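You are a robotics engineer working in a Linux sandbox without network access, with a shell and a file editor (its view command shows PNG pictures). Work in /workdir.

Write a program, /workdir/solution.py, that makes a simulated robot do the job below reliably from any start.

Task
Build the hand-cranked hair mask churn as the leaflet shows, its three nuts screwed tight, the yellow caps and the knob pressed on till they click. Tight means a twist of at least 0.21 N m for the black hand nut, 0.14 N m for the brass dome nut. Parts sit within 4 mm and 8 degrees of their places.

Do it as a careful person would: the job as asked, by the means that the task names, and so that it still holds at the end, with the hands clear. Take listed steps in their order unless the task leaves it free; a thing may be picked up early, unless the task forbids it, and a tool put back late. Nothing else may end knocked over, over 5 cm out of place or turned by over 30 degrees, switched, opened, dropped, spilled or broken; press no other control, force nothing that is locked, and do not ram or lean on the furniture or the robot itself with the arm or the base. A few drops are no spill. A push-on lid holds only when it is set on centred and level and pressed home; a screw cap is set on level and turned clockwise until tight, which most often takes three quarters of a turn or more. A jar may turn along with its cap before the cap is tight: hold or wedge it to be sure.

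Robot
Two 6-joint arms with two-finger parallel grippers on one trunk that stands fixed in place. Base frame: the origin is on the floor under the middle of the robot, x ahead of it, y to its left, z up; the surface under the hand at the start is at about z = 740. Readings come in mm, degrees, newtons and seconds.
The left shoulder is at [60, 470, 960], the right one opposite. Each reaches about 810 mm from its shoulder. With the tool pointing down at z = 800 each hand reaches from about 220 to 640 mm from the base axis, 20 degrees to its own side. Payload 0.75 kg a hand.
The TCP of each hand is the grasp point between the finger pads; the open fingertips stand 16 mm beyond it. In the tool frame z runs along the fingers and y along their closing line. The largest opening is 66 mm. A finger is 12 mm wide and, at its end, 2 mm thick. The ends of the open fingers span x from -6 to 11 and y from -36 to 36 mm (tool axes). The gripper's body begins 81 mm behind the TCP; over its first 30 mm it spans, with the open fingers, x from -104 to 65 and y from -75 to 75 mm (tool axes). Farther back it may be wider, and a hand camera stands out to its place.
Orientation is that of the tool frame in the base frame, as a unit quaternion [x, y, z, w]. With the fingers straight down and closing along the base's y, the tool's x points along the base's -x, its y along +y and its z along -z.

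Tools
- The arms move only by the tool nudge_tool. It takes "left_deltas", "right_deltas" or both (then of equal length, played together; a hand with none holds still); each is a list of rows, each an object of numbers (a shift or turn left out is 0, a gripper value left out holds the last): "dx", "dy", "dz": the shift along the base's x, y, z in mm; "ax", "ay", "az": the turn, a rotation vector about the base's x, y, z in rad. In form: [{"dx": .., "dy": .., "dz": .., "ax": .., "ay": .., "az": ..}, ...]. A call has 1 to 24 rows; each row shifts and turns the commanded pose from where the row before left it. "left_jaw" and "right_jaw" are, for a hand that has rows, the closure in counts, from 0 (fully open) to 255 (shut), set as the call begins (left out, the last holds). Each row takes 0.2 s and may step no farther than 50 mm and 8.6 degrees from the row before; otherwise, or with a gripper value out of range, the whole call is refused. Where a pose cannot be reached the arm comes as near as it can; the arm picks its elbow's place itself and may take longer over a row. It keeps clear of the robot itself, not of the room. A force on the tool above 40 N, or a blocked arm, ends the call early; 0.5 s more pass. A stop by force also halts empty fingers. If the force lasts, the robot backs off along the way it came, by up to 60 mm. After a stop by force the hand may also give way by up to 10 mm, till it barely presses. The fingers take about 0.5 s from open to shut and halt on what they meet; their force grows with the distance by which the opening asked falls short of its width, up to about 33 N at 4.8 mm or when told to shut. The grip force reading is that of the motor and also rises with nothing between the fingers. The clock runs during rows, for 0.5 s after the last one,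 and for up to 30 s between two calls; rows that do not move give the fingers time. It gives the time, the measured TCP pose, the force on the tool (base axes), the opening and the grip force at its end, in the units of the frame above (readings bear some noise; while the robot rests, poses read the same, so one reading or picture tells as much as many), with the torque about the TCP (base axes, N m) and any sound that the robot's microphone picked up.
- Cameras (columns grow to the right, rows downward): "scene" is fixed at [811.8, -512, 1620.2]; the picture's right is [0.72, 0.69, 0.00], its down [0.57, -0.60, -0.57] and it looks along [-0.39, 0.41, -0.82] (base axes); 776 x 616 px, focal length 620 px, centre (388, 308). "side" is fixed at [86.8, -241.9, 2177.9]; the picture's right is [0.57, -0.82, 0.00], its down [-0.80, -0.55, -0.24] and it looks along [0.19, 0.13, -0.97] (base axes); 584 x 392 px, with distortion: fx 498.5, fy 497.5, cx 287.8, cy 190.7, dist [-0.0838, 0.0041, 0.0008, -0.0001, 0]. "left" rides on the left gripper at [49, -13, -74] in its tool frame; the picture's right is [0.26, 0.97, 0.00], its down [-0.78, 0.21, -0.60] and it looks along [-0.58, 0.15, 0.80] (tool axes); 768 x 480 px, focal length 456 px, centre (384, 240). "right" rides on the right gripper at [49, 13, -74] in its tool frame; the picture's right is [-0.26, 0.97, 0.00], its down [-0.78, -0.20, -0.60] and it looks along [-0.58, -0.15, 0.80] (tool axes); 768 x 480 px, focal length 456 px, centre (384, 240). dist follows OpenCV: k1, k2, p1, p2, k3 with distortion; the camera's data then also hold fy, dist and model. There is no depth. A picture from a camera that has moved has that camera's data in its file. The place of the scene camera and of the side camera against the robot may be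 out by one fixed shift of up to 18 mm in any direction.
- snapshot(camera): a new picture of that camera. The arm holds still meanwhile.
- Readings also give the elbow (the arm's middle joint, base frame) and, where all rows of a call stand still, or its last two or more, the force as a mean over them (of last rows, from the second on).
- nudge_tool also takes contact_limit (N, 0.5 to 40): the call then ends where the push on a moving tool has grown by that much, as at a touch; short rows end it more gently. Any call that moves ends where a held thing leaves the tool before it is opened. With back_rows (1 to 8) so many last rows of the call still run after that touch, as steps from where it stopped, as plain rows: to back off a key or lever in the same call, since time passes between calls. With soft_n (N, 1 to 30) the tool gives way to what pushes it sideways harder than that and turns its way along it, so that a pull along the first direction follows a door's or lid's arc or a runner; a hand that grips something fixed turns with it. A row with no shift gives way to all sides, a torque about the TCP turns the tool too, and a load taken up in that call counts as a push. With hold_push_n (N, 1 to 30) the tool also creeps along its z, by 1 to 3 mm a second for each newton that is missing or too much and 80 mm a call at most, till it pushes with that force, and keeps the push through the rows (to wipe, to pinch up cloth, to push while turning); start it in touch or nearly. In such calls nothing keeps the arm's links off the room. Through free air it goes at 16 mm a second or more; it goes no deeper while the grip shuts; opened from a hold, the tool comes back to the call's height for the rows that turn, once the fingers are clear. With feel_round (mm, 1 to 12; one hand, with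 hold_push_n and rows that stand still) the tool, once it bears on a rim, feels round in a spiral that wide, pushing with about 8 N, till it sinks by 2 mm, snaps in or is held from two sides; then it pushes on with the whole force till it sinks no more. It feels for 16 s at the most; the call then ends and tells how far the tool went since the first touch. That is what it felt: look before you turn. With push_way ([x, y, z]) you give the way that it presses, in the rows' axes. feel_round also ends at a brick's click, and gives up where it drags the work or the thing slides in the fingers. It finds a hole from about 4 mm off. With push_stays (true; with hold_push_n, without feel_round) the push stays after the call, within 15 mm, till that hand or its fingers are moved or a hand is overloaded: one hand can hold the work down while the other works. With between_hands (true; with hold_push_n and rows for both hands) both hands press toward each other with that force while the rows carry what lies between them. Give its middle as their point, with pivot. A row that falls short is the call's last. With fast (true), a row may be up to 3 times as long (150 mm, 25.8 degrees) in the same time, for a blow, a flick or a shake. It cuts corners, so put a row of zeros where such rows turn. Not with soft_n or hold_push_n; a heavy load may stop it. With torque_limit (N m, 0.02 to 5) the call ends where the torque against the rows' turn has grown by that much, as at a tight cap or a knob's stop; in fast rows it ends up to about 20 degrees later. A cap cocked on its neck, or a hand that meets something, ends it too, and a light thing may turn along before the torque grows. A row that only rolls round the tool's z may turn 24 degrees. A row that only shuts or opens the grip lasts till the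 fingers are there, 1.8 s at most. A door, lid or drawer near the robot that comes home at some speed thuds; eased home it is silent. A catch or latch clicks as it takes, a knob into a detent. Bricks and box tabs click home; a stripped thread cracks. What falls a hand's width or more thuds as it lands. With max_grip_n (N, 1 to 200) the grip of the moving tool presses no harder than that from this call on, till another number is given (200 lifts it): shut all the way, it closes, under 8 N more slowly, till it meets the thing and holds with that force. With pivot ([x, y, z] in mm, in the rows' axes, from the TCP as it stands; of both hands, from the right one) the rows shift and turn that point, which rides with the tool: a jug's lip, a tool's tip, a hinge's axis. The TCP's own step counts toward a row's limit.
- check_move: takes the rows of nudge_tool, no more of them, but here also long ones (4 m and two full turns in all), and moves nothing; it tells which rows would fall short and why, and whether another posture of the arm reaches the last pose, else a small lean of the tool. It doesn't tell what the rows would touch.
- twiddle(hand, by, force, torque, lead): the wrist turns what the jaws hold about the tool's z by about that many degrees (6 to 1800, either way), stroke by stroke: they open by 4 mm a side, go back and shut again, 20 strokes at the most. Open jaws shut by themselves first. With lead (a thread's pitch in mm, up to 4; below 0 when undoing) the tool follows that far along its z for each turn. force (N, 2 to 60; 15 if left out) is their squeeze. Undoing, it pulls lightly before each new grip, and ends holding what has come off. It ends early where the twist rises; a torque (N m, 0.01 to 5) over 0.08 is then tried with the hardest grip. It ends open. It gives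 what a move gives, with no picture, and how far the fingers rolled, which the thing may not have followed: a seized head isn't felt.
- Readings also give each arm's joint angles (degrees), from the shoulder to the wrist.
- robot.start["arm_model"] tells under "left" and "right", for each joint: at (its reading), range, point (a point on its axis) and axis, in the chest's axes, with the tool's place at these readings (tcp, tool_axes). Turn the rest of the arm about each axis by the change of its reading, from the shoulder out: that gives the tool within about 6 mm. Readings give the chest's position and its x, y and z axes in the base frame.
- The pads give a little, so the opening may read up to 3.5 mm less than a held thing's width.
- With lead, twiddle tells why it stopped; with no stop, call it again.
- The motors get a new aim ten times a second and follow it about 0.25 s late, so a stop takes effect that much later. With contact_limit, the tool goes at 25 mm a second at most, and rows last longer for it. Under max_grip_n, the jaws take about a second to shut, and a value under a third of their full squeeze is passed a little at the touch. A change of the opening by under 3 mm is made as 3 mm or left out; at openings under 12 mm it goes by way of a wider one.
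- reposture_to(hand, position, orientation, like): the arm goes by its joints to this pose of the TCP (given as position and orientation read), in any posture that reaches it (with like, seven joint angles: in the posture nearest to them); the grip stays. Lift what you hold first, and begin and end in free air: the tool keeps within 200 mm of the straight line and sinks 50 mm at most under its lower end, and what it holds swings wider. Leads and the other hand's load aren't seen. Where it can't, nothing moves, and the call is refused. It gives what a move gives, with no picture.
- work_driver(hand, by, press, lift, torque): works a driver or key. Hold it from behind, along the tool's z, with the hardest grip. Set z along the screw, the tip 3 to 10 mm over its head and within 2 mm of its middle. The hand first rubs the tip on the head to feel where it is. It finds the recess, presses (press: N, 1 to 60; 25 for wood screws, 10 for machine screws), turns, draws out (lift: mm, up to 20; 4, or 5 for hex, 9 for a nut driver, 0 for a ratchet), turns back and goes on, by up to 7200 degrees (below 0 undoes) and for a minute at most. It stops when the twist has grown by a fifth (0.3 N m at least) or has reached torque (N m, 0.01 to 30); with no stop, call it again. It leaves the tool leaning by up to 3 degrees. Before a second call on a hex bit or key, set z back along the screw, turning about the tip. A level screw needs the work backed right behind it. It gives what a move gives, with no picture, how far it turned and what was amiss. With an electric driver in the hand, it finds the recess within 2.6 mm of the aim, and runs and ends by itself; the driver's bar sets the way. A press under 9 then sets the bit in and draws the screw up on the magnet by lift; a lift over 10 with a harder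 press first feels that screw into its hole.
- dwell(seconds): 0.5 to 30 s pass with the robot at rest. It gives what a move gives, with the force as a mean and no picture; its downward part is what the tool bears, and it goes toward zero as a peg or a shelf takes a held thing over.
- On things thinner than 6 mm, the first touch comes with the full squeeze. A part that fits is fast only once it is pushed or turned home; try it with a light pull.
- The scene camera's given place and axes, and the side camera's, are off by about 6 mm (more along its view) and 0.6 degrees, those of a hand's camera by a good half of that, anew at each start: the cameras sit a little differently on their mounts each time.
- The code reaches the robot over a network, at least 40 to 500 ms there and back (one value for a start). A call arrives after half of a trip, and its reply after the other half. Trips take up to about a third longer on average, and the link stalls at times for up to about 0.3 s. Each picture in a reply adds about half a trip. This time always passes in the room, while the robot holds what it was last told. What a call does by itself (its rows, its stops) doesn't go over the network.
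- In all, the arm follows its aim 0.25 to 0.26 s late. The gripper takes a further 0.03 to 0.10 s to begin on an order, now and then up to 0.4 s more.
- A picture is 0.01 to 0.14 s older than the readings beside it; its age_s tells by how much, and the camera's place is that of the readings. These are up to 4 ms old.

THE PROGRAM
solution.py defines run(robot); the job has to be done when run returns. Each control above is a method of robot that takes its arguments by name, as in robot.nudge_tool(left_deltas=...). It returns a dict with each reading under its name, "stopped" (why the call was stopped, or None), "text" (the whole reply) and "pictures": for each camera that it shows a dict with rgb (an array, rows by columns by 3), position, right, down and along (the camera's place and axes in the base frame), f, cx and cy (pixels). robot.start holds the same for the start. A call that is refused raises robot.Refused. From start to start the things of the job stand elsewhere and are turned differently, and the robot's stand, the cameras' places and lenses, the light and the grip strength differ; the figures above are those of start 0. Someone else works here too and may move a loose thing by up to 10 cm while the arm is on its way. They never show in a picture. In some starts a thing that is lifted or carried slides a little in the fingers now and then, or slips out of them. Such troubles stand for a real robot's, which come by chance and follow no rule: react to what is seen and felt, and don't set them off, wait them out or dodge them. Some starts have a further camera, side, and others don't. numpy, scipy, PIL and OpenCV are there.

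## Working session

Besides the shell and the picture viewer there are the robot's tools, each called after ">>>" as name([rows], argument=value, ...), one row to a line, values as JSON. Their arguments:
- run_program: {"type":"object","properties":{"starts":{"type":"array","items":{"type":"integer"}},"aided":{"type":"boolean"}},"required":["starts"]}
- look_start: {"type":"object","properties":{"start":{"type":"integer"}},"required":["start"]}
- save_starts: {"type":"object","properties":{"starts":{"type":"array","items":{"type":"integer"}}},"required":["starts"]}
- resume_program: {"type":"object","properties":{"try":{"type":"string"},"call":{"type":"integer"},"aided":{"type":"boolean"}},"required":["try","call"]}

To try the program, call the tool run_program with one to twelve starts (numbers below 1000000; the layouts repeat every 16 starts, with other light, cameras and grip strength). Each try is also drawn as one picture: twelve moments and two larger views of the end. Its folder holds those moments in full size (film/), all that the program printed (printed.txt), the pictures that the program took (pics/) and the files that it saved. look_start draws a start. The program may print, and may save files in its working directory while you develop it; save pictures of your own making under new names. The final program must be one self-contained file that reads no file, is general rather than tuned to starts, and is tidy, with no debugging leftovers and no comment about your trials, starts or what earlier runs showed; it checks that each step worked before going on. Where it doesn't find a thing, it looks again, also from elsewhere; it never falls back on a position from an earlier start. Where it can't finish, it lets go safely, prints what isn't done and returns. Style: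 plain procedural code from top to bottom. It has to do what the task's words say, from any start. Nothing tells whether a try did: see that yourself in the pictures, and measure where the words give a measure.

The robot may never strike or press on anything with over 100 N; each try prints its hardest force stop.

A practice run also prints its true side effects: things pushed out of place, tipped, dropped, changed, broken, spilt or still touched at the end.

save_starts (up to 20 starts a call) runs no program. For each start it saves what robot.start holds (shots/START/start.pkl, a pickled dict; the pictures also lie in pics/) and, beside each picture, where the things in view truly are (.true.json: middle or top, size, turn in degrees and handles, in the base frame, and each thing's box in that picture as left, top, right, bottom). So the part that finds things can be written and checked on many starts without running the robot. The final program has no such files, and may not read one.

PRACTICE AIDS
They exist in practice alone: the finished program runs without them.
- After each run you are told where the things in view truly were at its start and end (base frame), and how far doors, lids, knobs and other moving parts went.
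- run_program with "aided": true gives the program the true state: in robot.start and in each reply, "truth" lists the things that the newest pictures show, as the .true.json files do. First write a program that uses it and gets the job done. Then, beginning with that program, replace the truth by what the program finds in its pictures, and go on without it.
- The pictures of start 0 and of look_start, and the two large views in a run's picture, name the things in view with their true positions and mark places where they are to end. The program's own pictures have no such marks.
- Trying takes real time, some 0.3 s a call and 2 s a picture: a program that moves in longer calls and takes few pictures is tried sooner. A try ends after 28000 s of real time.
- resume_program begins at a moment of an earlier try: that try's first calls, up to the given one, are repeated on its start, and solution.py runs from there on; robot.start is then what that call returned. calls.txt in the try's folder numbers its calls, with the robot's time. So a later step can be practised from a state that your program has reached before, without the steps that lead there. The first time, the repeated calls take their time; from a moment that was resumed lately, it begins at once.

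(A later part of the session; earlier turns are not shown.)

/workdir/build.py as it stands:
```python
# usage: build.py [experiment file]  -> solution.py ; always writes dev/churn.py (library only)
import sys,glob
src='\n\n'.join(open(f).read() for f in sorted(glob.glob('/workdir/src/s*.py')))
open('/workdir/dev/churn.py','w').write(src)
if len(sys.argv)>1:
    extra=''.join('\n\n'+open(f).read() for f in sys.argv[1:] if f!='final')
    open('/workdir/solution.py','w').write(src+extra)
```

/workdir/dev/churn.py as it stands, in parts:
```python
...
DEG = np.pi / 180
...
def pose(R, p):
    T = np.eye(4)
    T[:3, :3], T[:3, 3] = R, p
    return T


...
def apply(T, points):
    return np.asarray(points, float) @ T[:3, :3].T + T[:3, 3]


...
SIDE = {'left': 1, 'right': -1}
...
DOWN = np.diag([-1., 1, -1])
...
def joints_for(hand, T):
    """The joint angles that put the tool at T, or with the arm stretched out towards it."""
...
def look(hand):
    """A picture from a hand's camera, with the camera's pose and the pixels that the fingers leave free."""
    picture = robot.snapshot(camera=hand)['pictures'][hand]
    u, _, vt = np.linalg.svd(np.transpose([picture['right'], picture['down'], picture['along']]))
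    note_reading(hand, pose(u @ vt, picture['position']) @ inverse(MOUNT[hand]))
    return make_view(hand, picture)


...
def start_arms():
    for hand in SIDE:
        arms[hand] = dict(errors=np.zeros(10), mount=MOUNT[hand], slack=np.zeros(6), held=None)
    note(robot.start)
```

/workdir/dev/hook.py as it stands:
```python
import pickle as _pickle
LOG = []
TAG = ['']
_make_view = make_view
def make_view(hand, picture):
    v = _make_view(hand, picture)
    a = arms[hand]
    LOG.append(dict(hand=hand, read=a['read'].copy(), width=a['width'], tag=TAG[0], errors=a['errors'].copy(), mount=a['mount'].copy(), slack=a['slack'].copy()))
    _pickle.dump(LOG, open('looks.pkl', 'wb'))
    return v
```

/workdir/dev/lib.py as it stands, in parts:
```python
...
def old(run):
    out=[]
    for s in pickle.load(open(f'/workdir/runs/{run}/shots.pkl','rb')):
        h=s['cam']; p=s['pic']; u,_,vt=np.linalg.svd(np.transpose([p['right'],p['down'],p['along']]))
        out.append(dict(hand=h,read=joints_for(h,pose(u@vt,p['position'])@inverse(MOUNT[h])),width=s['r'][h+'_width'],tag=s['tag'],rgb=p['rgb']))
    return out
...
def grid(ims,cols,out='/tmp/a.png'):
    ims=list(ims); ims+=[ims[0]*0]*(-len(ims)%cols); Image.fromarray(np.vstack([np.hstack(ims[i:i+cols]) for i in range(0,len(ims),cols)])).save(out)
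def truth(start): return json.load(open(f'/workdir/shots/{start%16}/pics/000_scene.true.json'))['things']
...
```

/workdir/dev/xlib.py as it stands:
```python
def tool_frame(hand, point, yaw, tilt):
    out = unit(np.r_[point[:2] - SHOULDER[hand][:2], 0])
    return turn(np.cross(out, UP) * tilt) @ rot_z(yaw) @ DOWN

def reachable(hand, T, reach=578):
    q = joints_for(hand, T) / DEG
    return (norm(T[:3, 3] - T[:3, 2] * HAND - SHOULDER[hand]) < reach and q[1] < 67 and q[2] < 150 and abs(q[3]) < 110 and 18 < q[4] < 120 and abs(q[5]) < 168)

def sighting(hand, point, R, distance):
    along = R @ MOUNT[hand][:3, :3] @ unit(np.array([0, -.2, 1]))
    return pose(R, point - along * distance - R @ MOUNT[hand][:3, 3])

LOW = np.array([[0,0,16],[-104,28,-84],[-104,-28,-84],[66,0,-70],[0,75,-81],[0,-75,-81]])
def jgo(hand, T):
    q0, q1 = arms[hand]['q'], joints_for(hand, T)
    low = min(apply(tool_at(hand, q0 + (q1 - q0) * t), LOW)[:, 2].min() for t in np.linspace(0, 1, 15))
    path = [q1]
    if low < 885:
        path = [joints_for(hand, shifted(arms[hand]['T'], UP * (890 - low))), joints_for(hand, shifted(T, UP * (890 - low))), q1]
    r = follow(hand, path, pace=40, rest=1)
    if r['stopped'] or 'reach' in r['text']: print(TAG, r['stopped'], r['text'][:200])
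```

View /tmp/a.png

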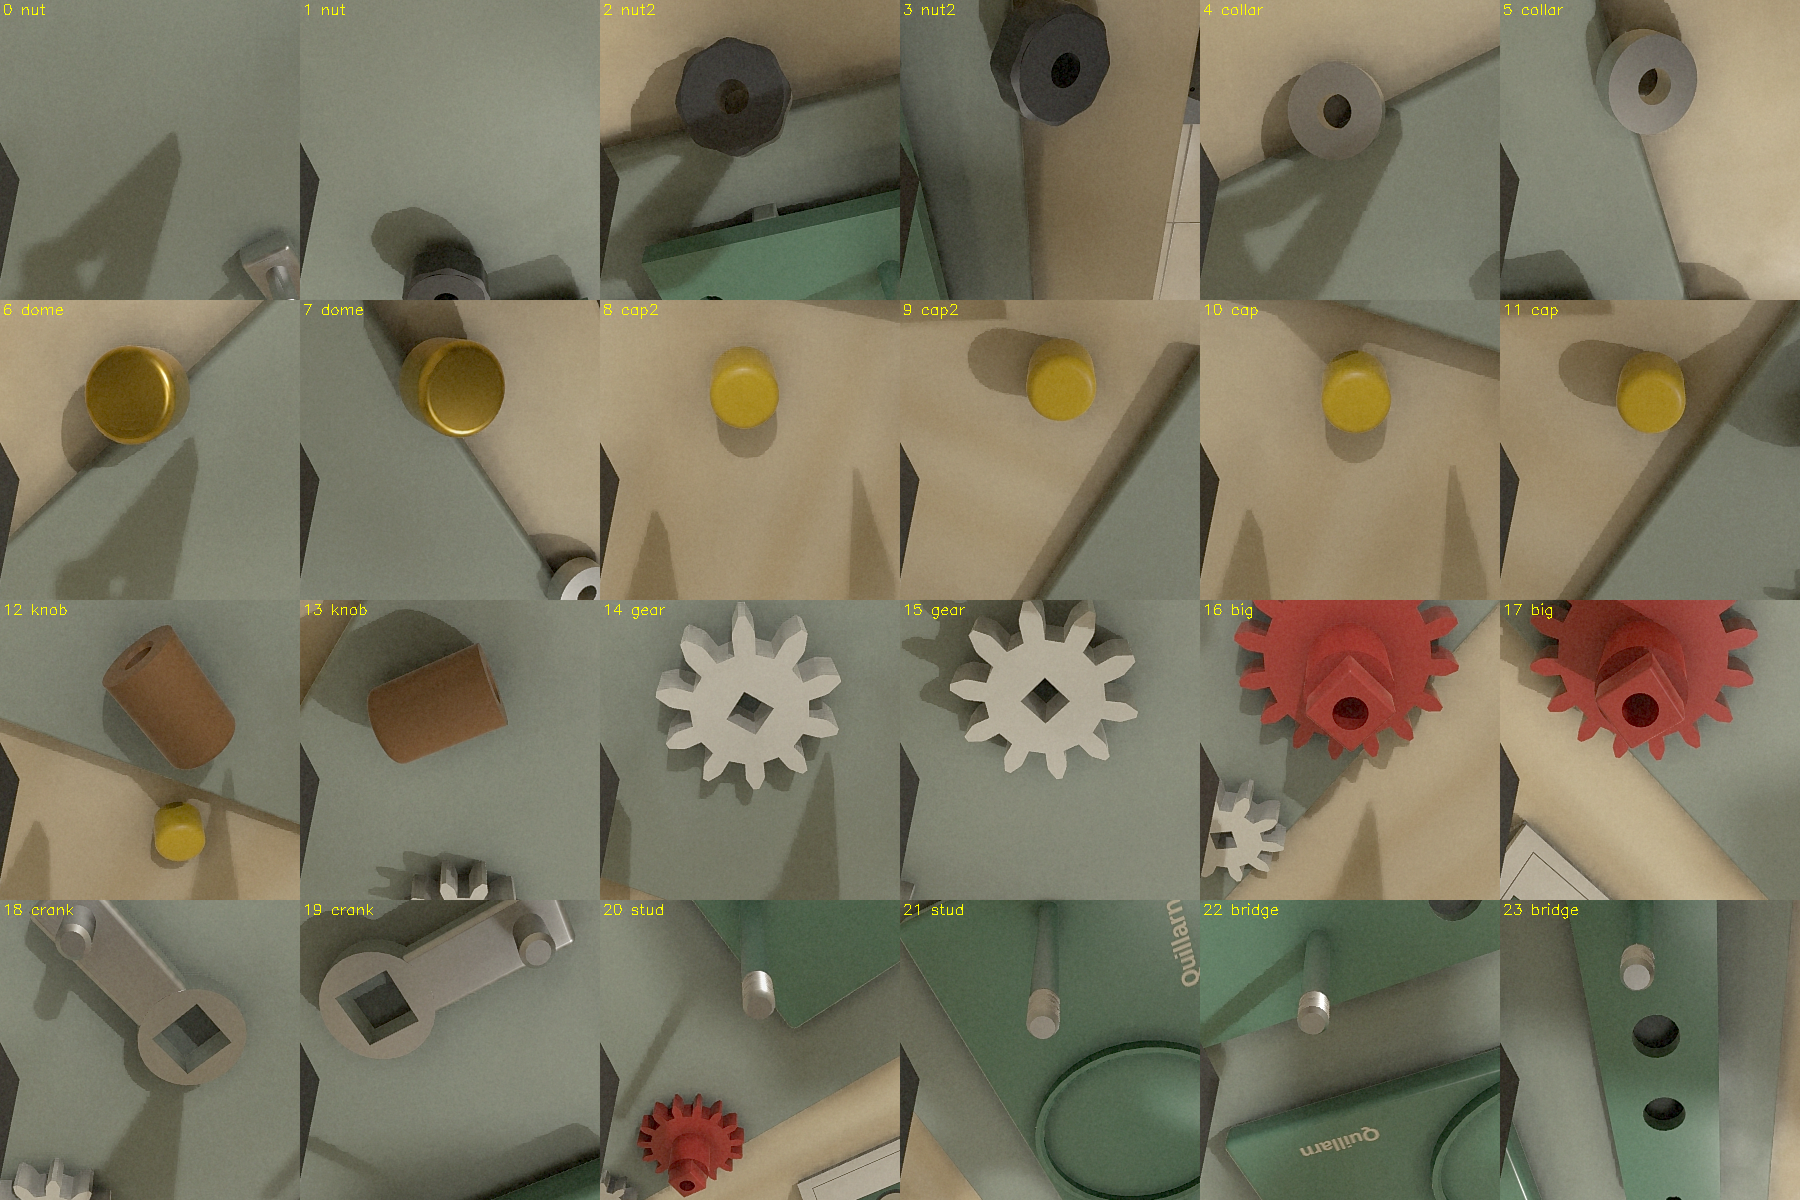

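View /tmp/b.png

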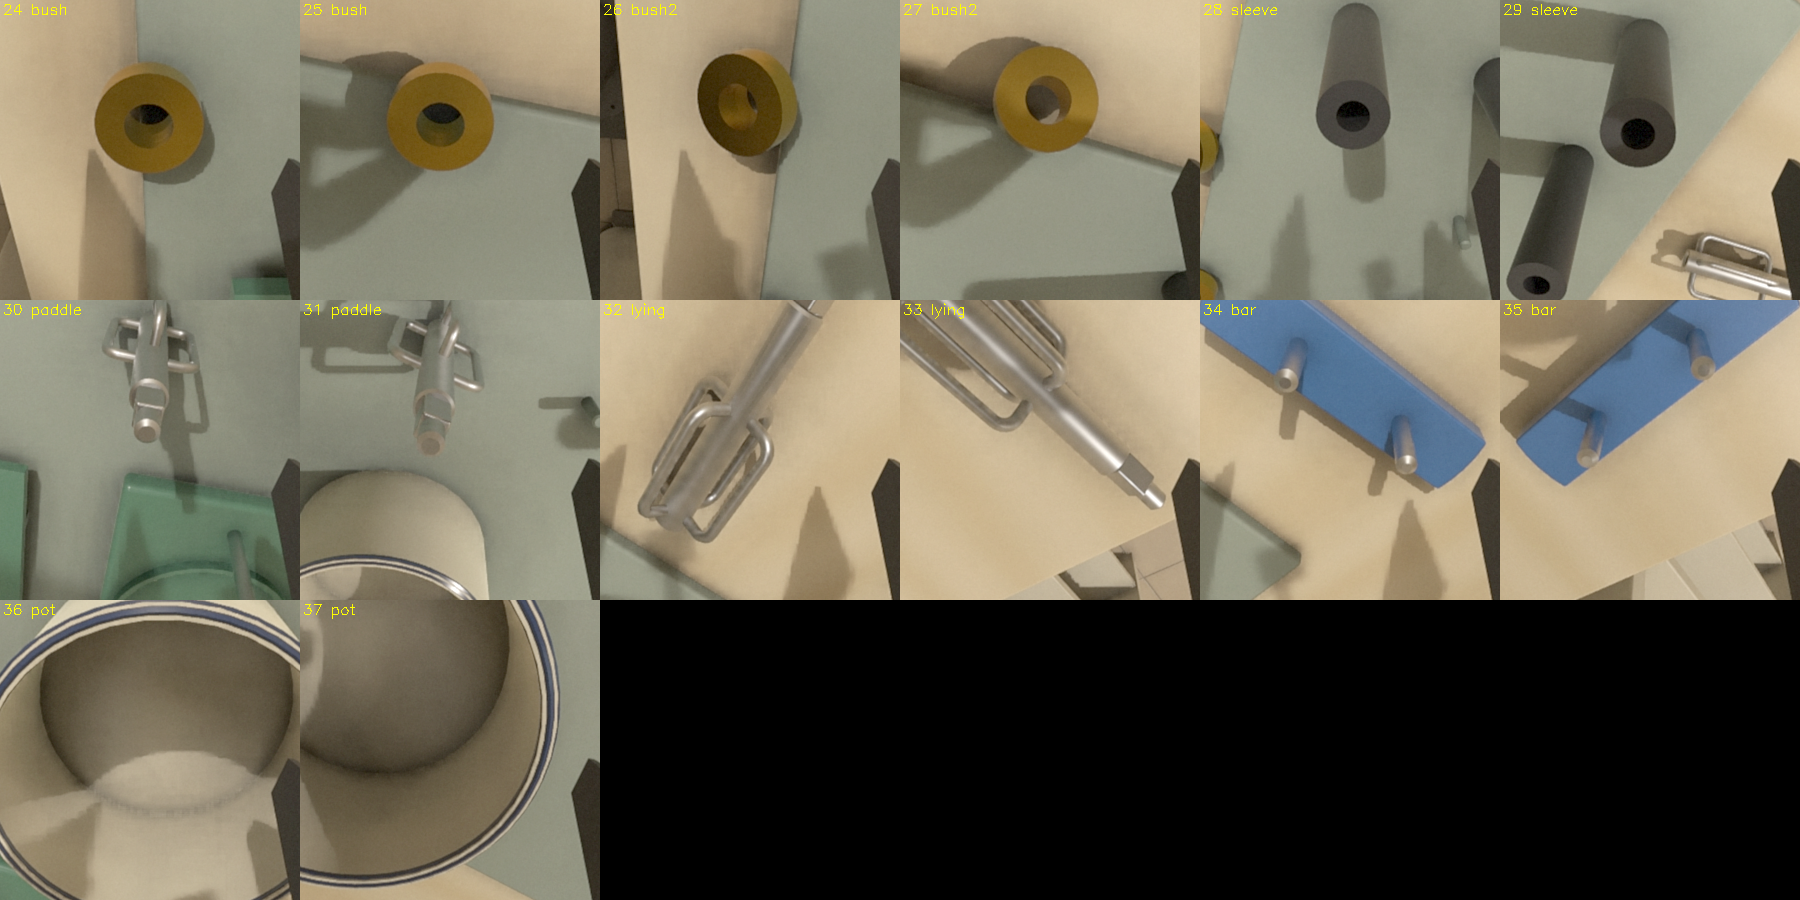

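View /tmp/c.png

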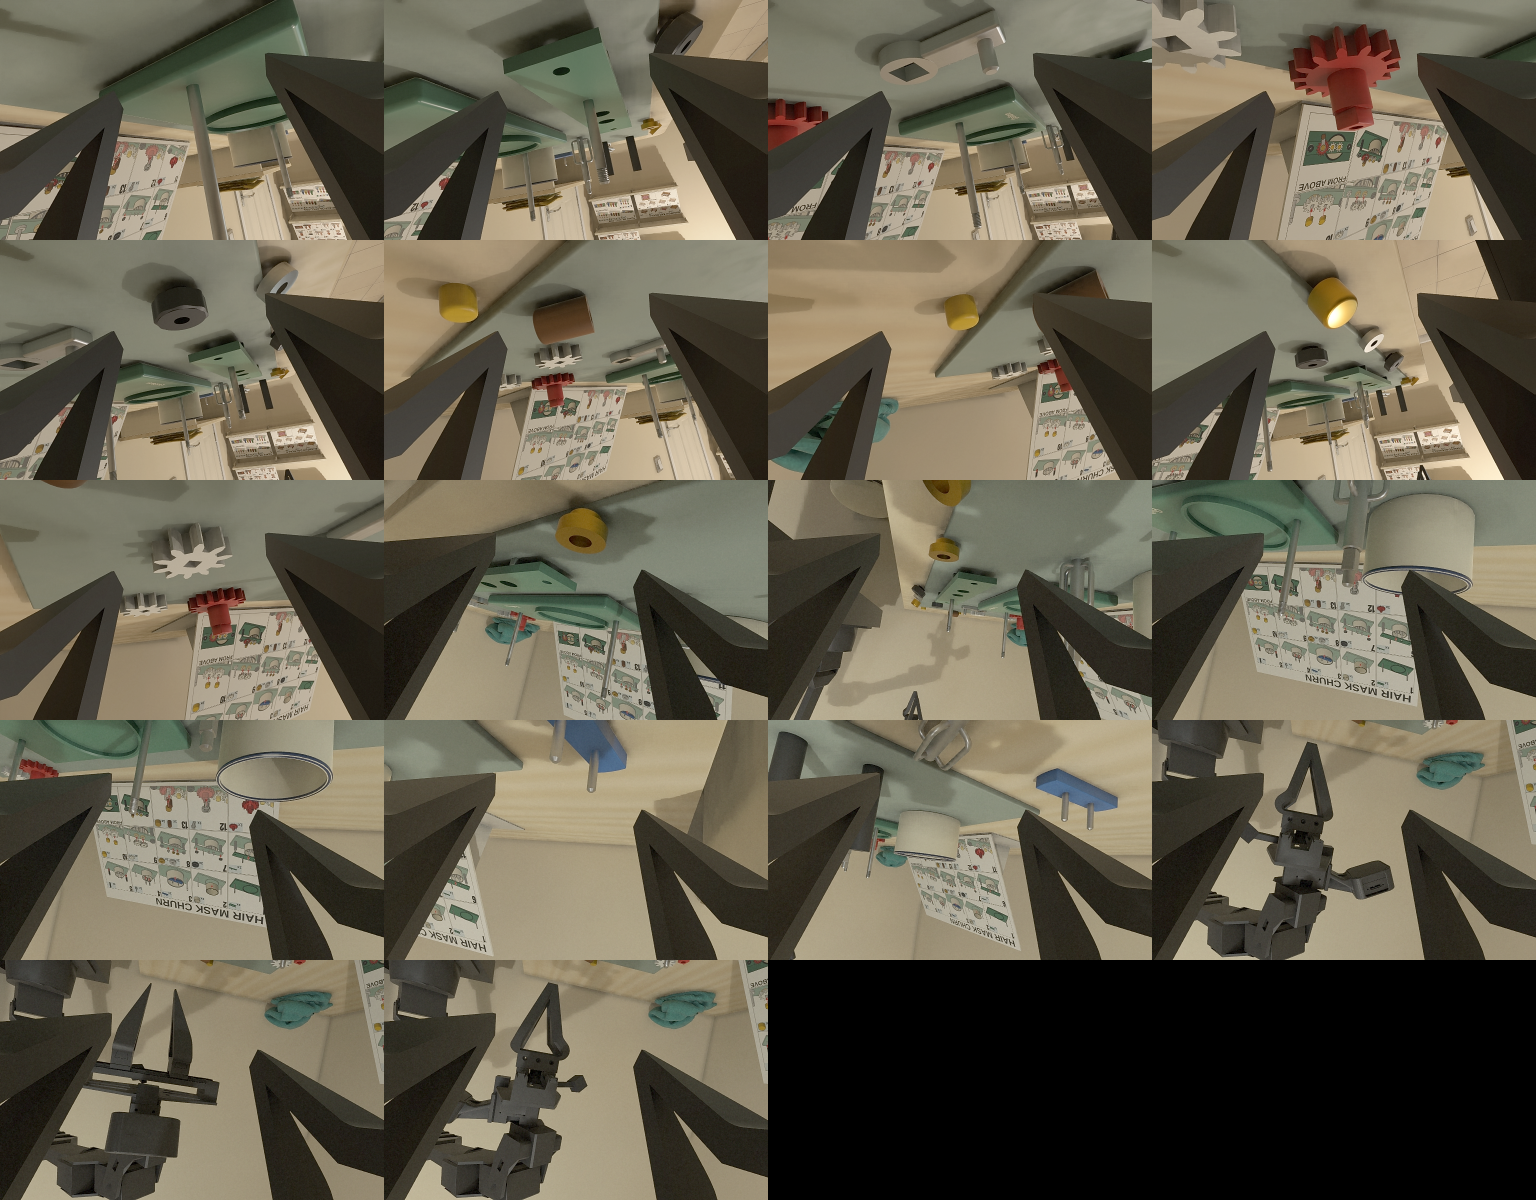

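```bash
cd /workdir && python3 - <<'E'
import sys; sys.path.insert(0,'/workdir/dev')
from lib import *
L=old('005_start0'); M=old('007_start16')
def cr(l,x,y,w,s): 
    im=((l['rgb']/255.)**.65*255).astype(np.uint8); im=np.pad(im,((100,100),(100,100),(0,0)))[100+y-w:100+y+w,100+x-w:100+x+w]; return cv2.resize(im,(s,s),interpolation=cv2.INTER_CUBIC)
grid([cr(L[15],379,130,110,500),cr(L[17],375,130,130,500),cr(M[3],385,150,130,500),cr(M[4],360,130,80,500),cr(M[9],400,100,80,500),cr(M[2],350,90,140,500),cr(L[33],420,170,110,500),cr(L[32],345,160,130,500)],4)
for t in truth(0): print(t['name'],t['centre'],t['size'],t['yaw'],t['tilt'])
E
```

```text
churn base [493.0, -90.0, 808.0] [250.0, 130.0, 120.0] -90.0 0
enamel pot [550.0, 132.0, 783.0] [108.0, 108.0, 70.0] -90.0 0
pivot bar [575.0, 382.0, 760.0] [99.0, 24.0, 40.0] -171.0 0
wire paddle [428.0, 110.0, 800.0] [37.0, 37.0, 103.0] -90.0 0
black sleeve [408.0, 260.0, 789.0] [20.0, 19.0, 82.0] -90.0 0
brass bush [301.0, 92.0, 755.0] [28.0, 27.0, 15.0] -146.0 0
small gear [595.0, -396.0, 754.0] [47.0, 45.0, 12.0] 134.0 0
wire paddle [417.0, 388.0, 753.0] [37.0, 37.0, 103.0] -169.0 89
black sleeve [343.0, 260.0, 789.0] [20.0, 19.0, 82.0] -90.0 0
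brass bush [288.0, 185.0, 751.0] [28.0, 27.0, 15.0] -28.0 33
small gear [486.0, -400.0, 754.0] [47.0, 45.0, 12.0] -90.0 0
green bridge [353.0, -90.0, 791.0] [240.0, 50.0, 71.0] -90.0 0
steel collar [291.0, -276.0, 749.0] [24.0, 23.0, 8.0] 91.0 28
big gear [590.0, -311.0, 770.0] [66.0, 67.0, 44.0] 84.0 0
crank arm [446.0, -306.0, 761.0] [70.0, 31.0, 26.0] 177.0 0
yellow shaft cap [447.0, -510.0, 747.0] [18.0, 18.0, 14.0] -101.0 0
```

View /tmp/a.png

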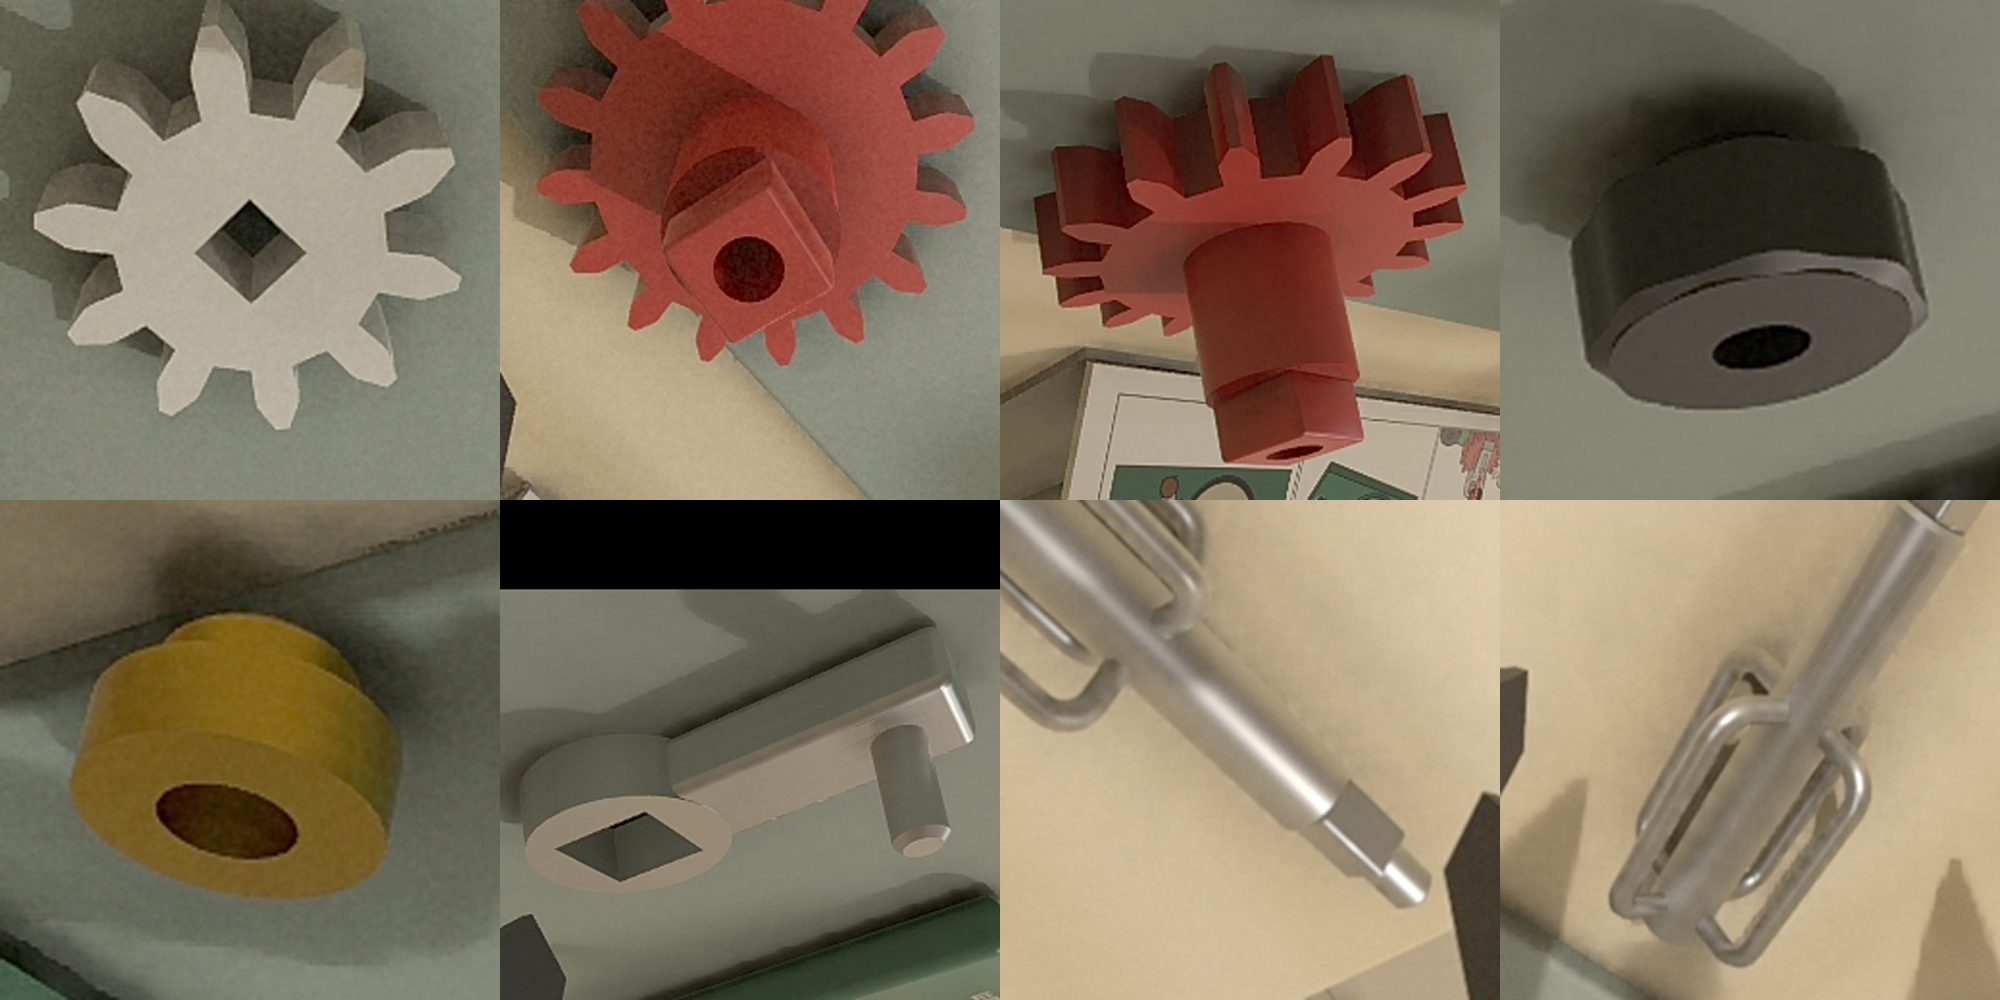

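```bash
cd /workdir && cat > dev/x14.py <<'E'
def run(r):
    global robot
    robot = r
    start_arms()
    park = {h: pose(DOWN, [300, 400 * SIDE[h], 1040]) for h in SIDE}
    for h in ('right', 'left'): jgo(h, park[h])
    for h in ('right', 'left'):
        TAG[0] = 'survey'; views = []
        for x, y, yaw in ((330, 430, 15), (330, 270, 15), (330, 100, 15), (450, 20, -20), (500, 0, 100), (560, 120, 50), (570, 280, 15), (570, 440, 15), (440, 360, -50), (430, 230, 110)):
            p = np.array([x, y * SIDE[h], 748.])
            for tilt in np.arange(0, 50, 5) * DEG:
                T = sighting(h, p, tool_frame(h, p, -SIDE[h] * yaw * DEG, tilt), 320)
                if reachable(h, T): break
            else:
                print('skip', h, x, y); continue
            jgo(h, T); views.append(look(h))
        TAG[0] = ''; jgo(h, park[h])
E
python3 build.py dev/hook.py dev/xlib.py dev/x14.py
python3 - <<'E'
import sys; sys.path.insert(0,'/workdir/dev')
from lib import *
exec(open('/workdir/dev/xlib.py').read())
for h in SIDE:
  for x, y, yaw in ((330, 430, 15), (330, 270, 15), (330, 100, 15), (450, 20, -20), (500, 0, 100), (560, 120, 50), (570, 280, 15), (570, 440, 15), (440, 360, -50), (430, 230, 110)):
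    p = np.array([x, y * SIDE[h], 748.])
    for tilt in np.arange(0, 50, 5) * DEG:
        T = sighting(h, p, tool_frame(h, p, -SIDE[h] * yaw * DEG, tilt), 320)
        if reachable(h, T): print(h,x,y,round(tilt/DEG),T[:3,3].round(),(joints_for(h,T)/DEG).round(),apply(T,LOW)[:,2].min().round());break
    else: print('skip',h,x,y)
E
```

```text
left 330 430 0 [244. 430. 963.] [-12. -30. 137.   0.  73.   3.] 947.0
left 330 270 0 [244. 270. 963.] [-47. -13. 123.   0.  70. -32.] 947.0
left 330 100 0 [244. 100. 963.] [-64.  13.  92.   0.  75. -49.] 947.0
left 450 20 10 [355.  -1. 958.] [-59.  35.  58.   2.  77. -79.] 942.0
left 500 0 5 [480. 100. 956.] [-41.  41.  47.  -0.  87.  59.] 940.0
left 560 120 0 [489. 170. 963.] [-35.  36.  55.   0.  89.  15.] 947.0
left 570 280 0 [484. 280. 963.] [-24.  22.  78.   0.  80.  -9.] 947.0
left 570 440 0 [484. 440. 963.] [-4. 15. 89.  0. 76. 11.] 947.0
left 440 360 0 [404. 282. 963.] [-29.   9.  98.   0.  74. -79.] 947.0
left 430 230 0 [438. 316. 963.] [-22.  12.  94.   0.  75.  88.] 947.0
right 330 430 0 [ 244. -430.  963.] [ 12. -30. 137.   0.  73.  -3.] 947.0
right 330 270 0 [ 244. -270.  963.] [ 47. -13. 123.   0.  70.  32.] 947.0
right 330 100 0 [ 244. -100.  963.] [64. 13. 92.  0. 75. 49.] 947.0
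right 450 20 10 [355.   1. 958.] [59. 35. 58. -2. 77. 79.] 942.0
right 500 0 5 [ 480. -100.  956.] [ 41.  41.  47.   0.  87. -59.] 940.0
right 560 120 0 [ 489. -170.  963.] [ 35.  36.  55.   0.  89. -15.] 947.0
right 570 280 0 [ 484. -280.  963.] [24. 22. 78.  0. 80.  9.] 947.0
right 570 440 0 [ 484. -440.  963.] [  4.  15.  89.   0.  76. -11.] 947.0
right 440 360 0 [ 404. -282.  963.] [29.  9. 98.  0. 74. 79.] 947.0
right 430 230 0 [ 438. -316.  963.] [ 22.  12.  94.   0.  75. -88.] 947.0
```

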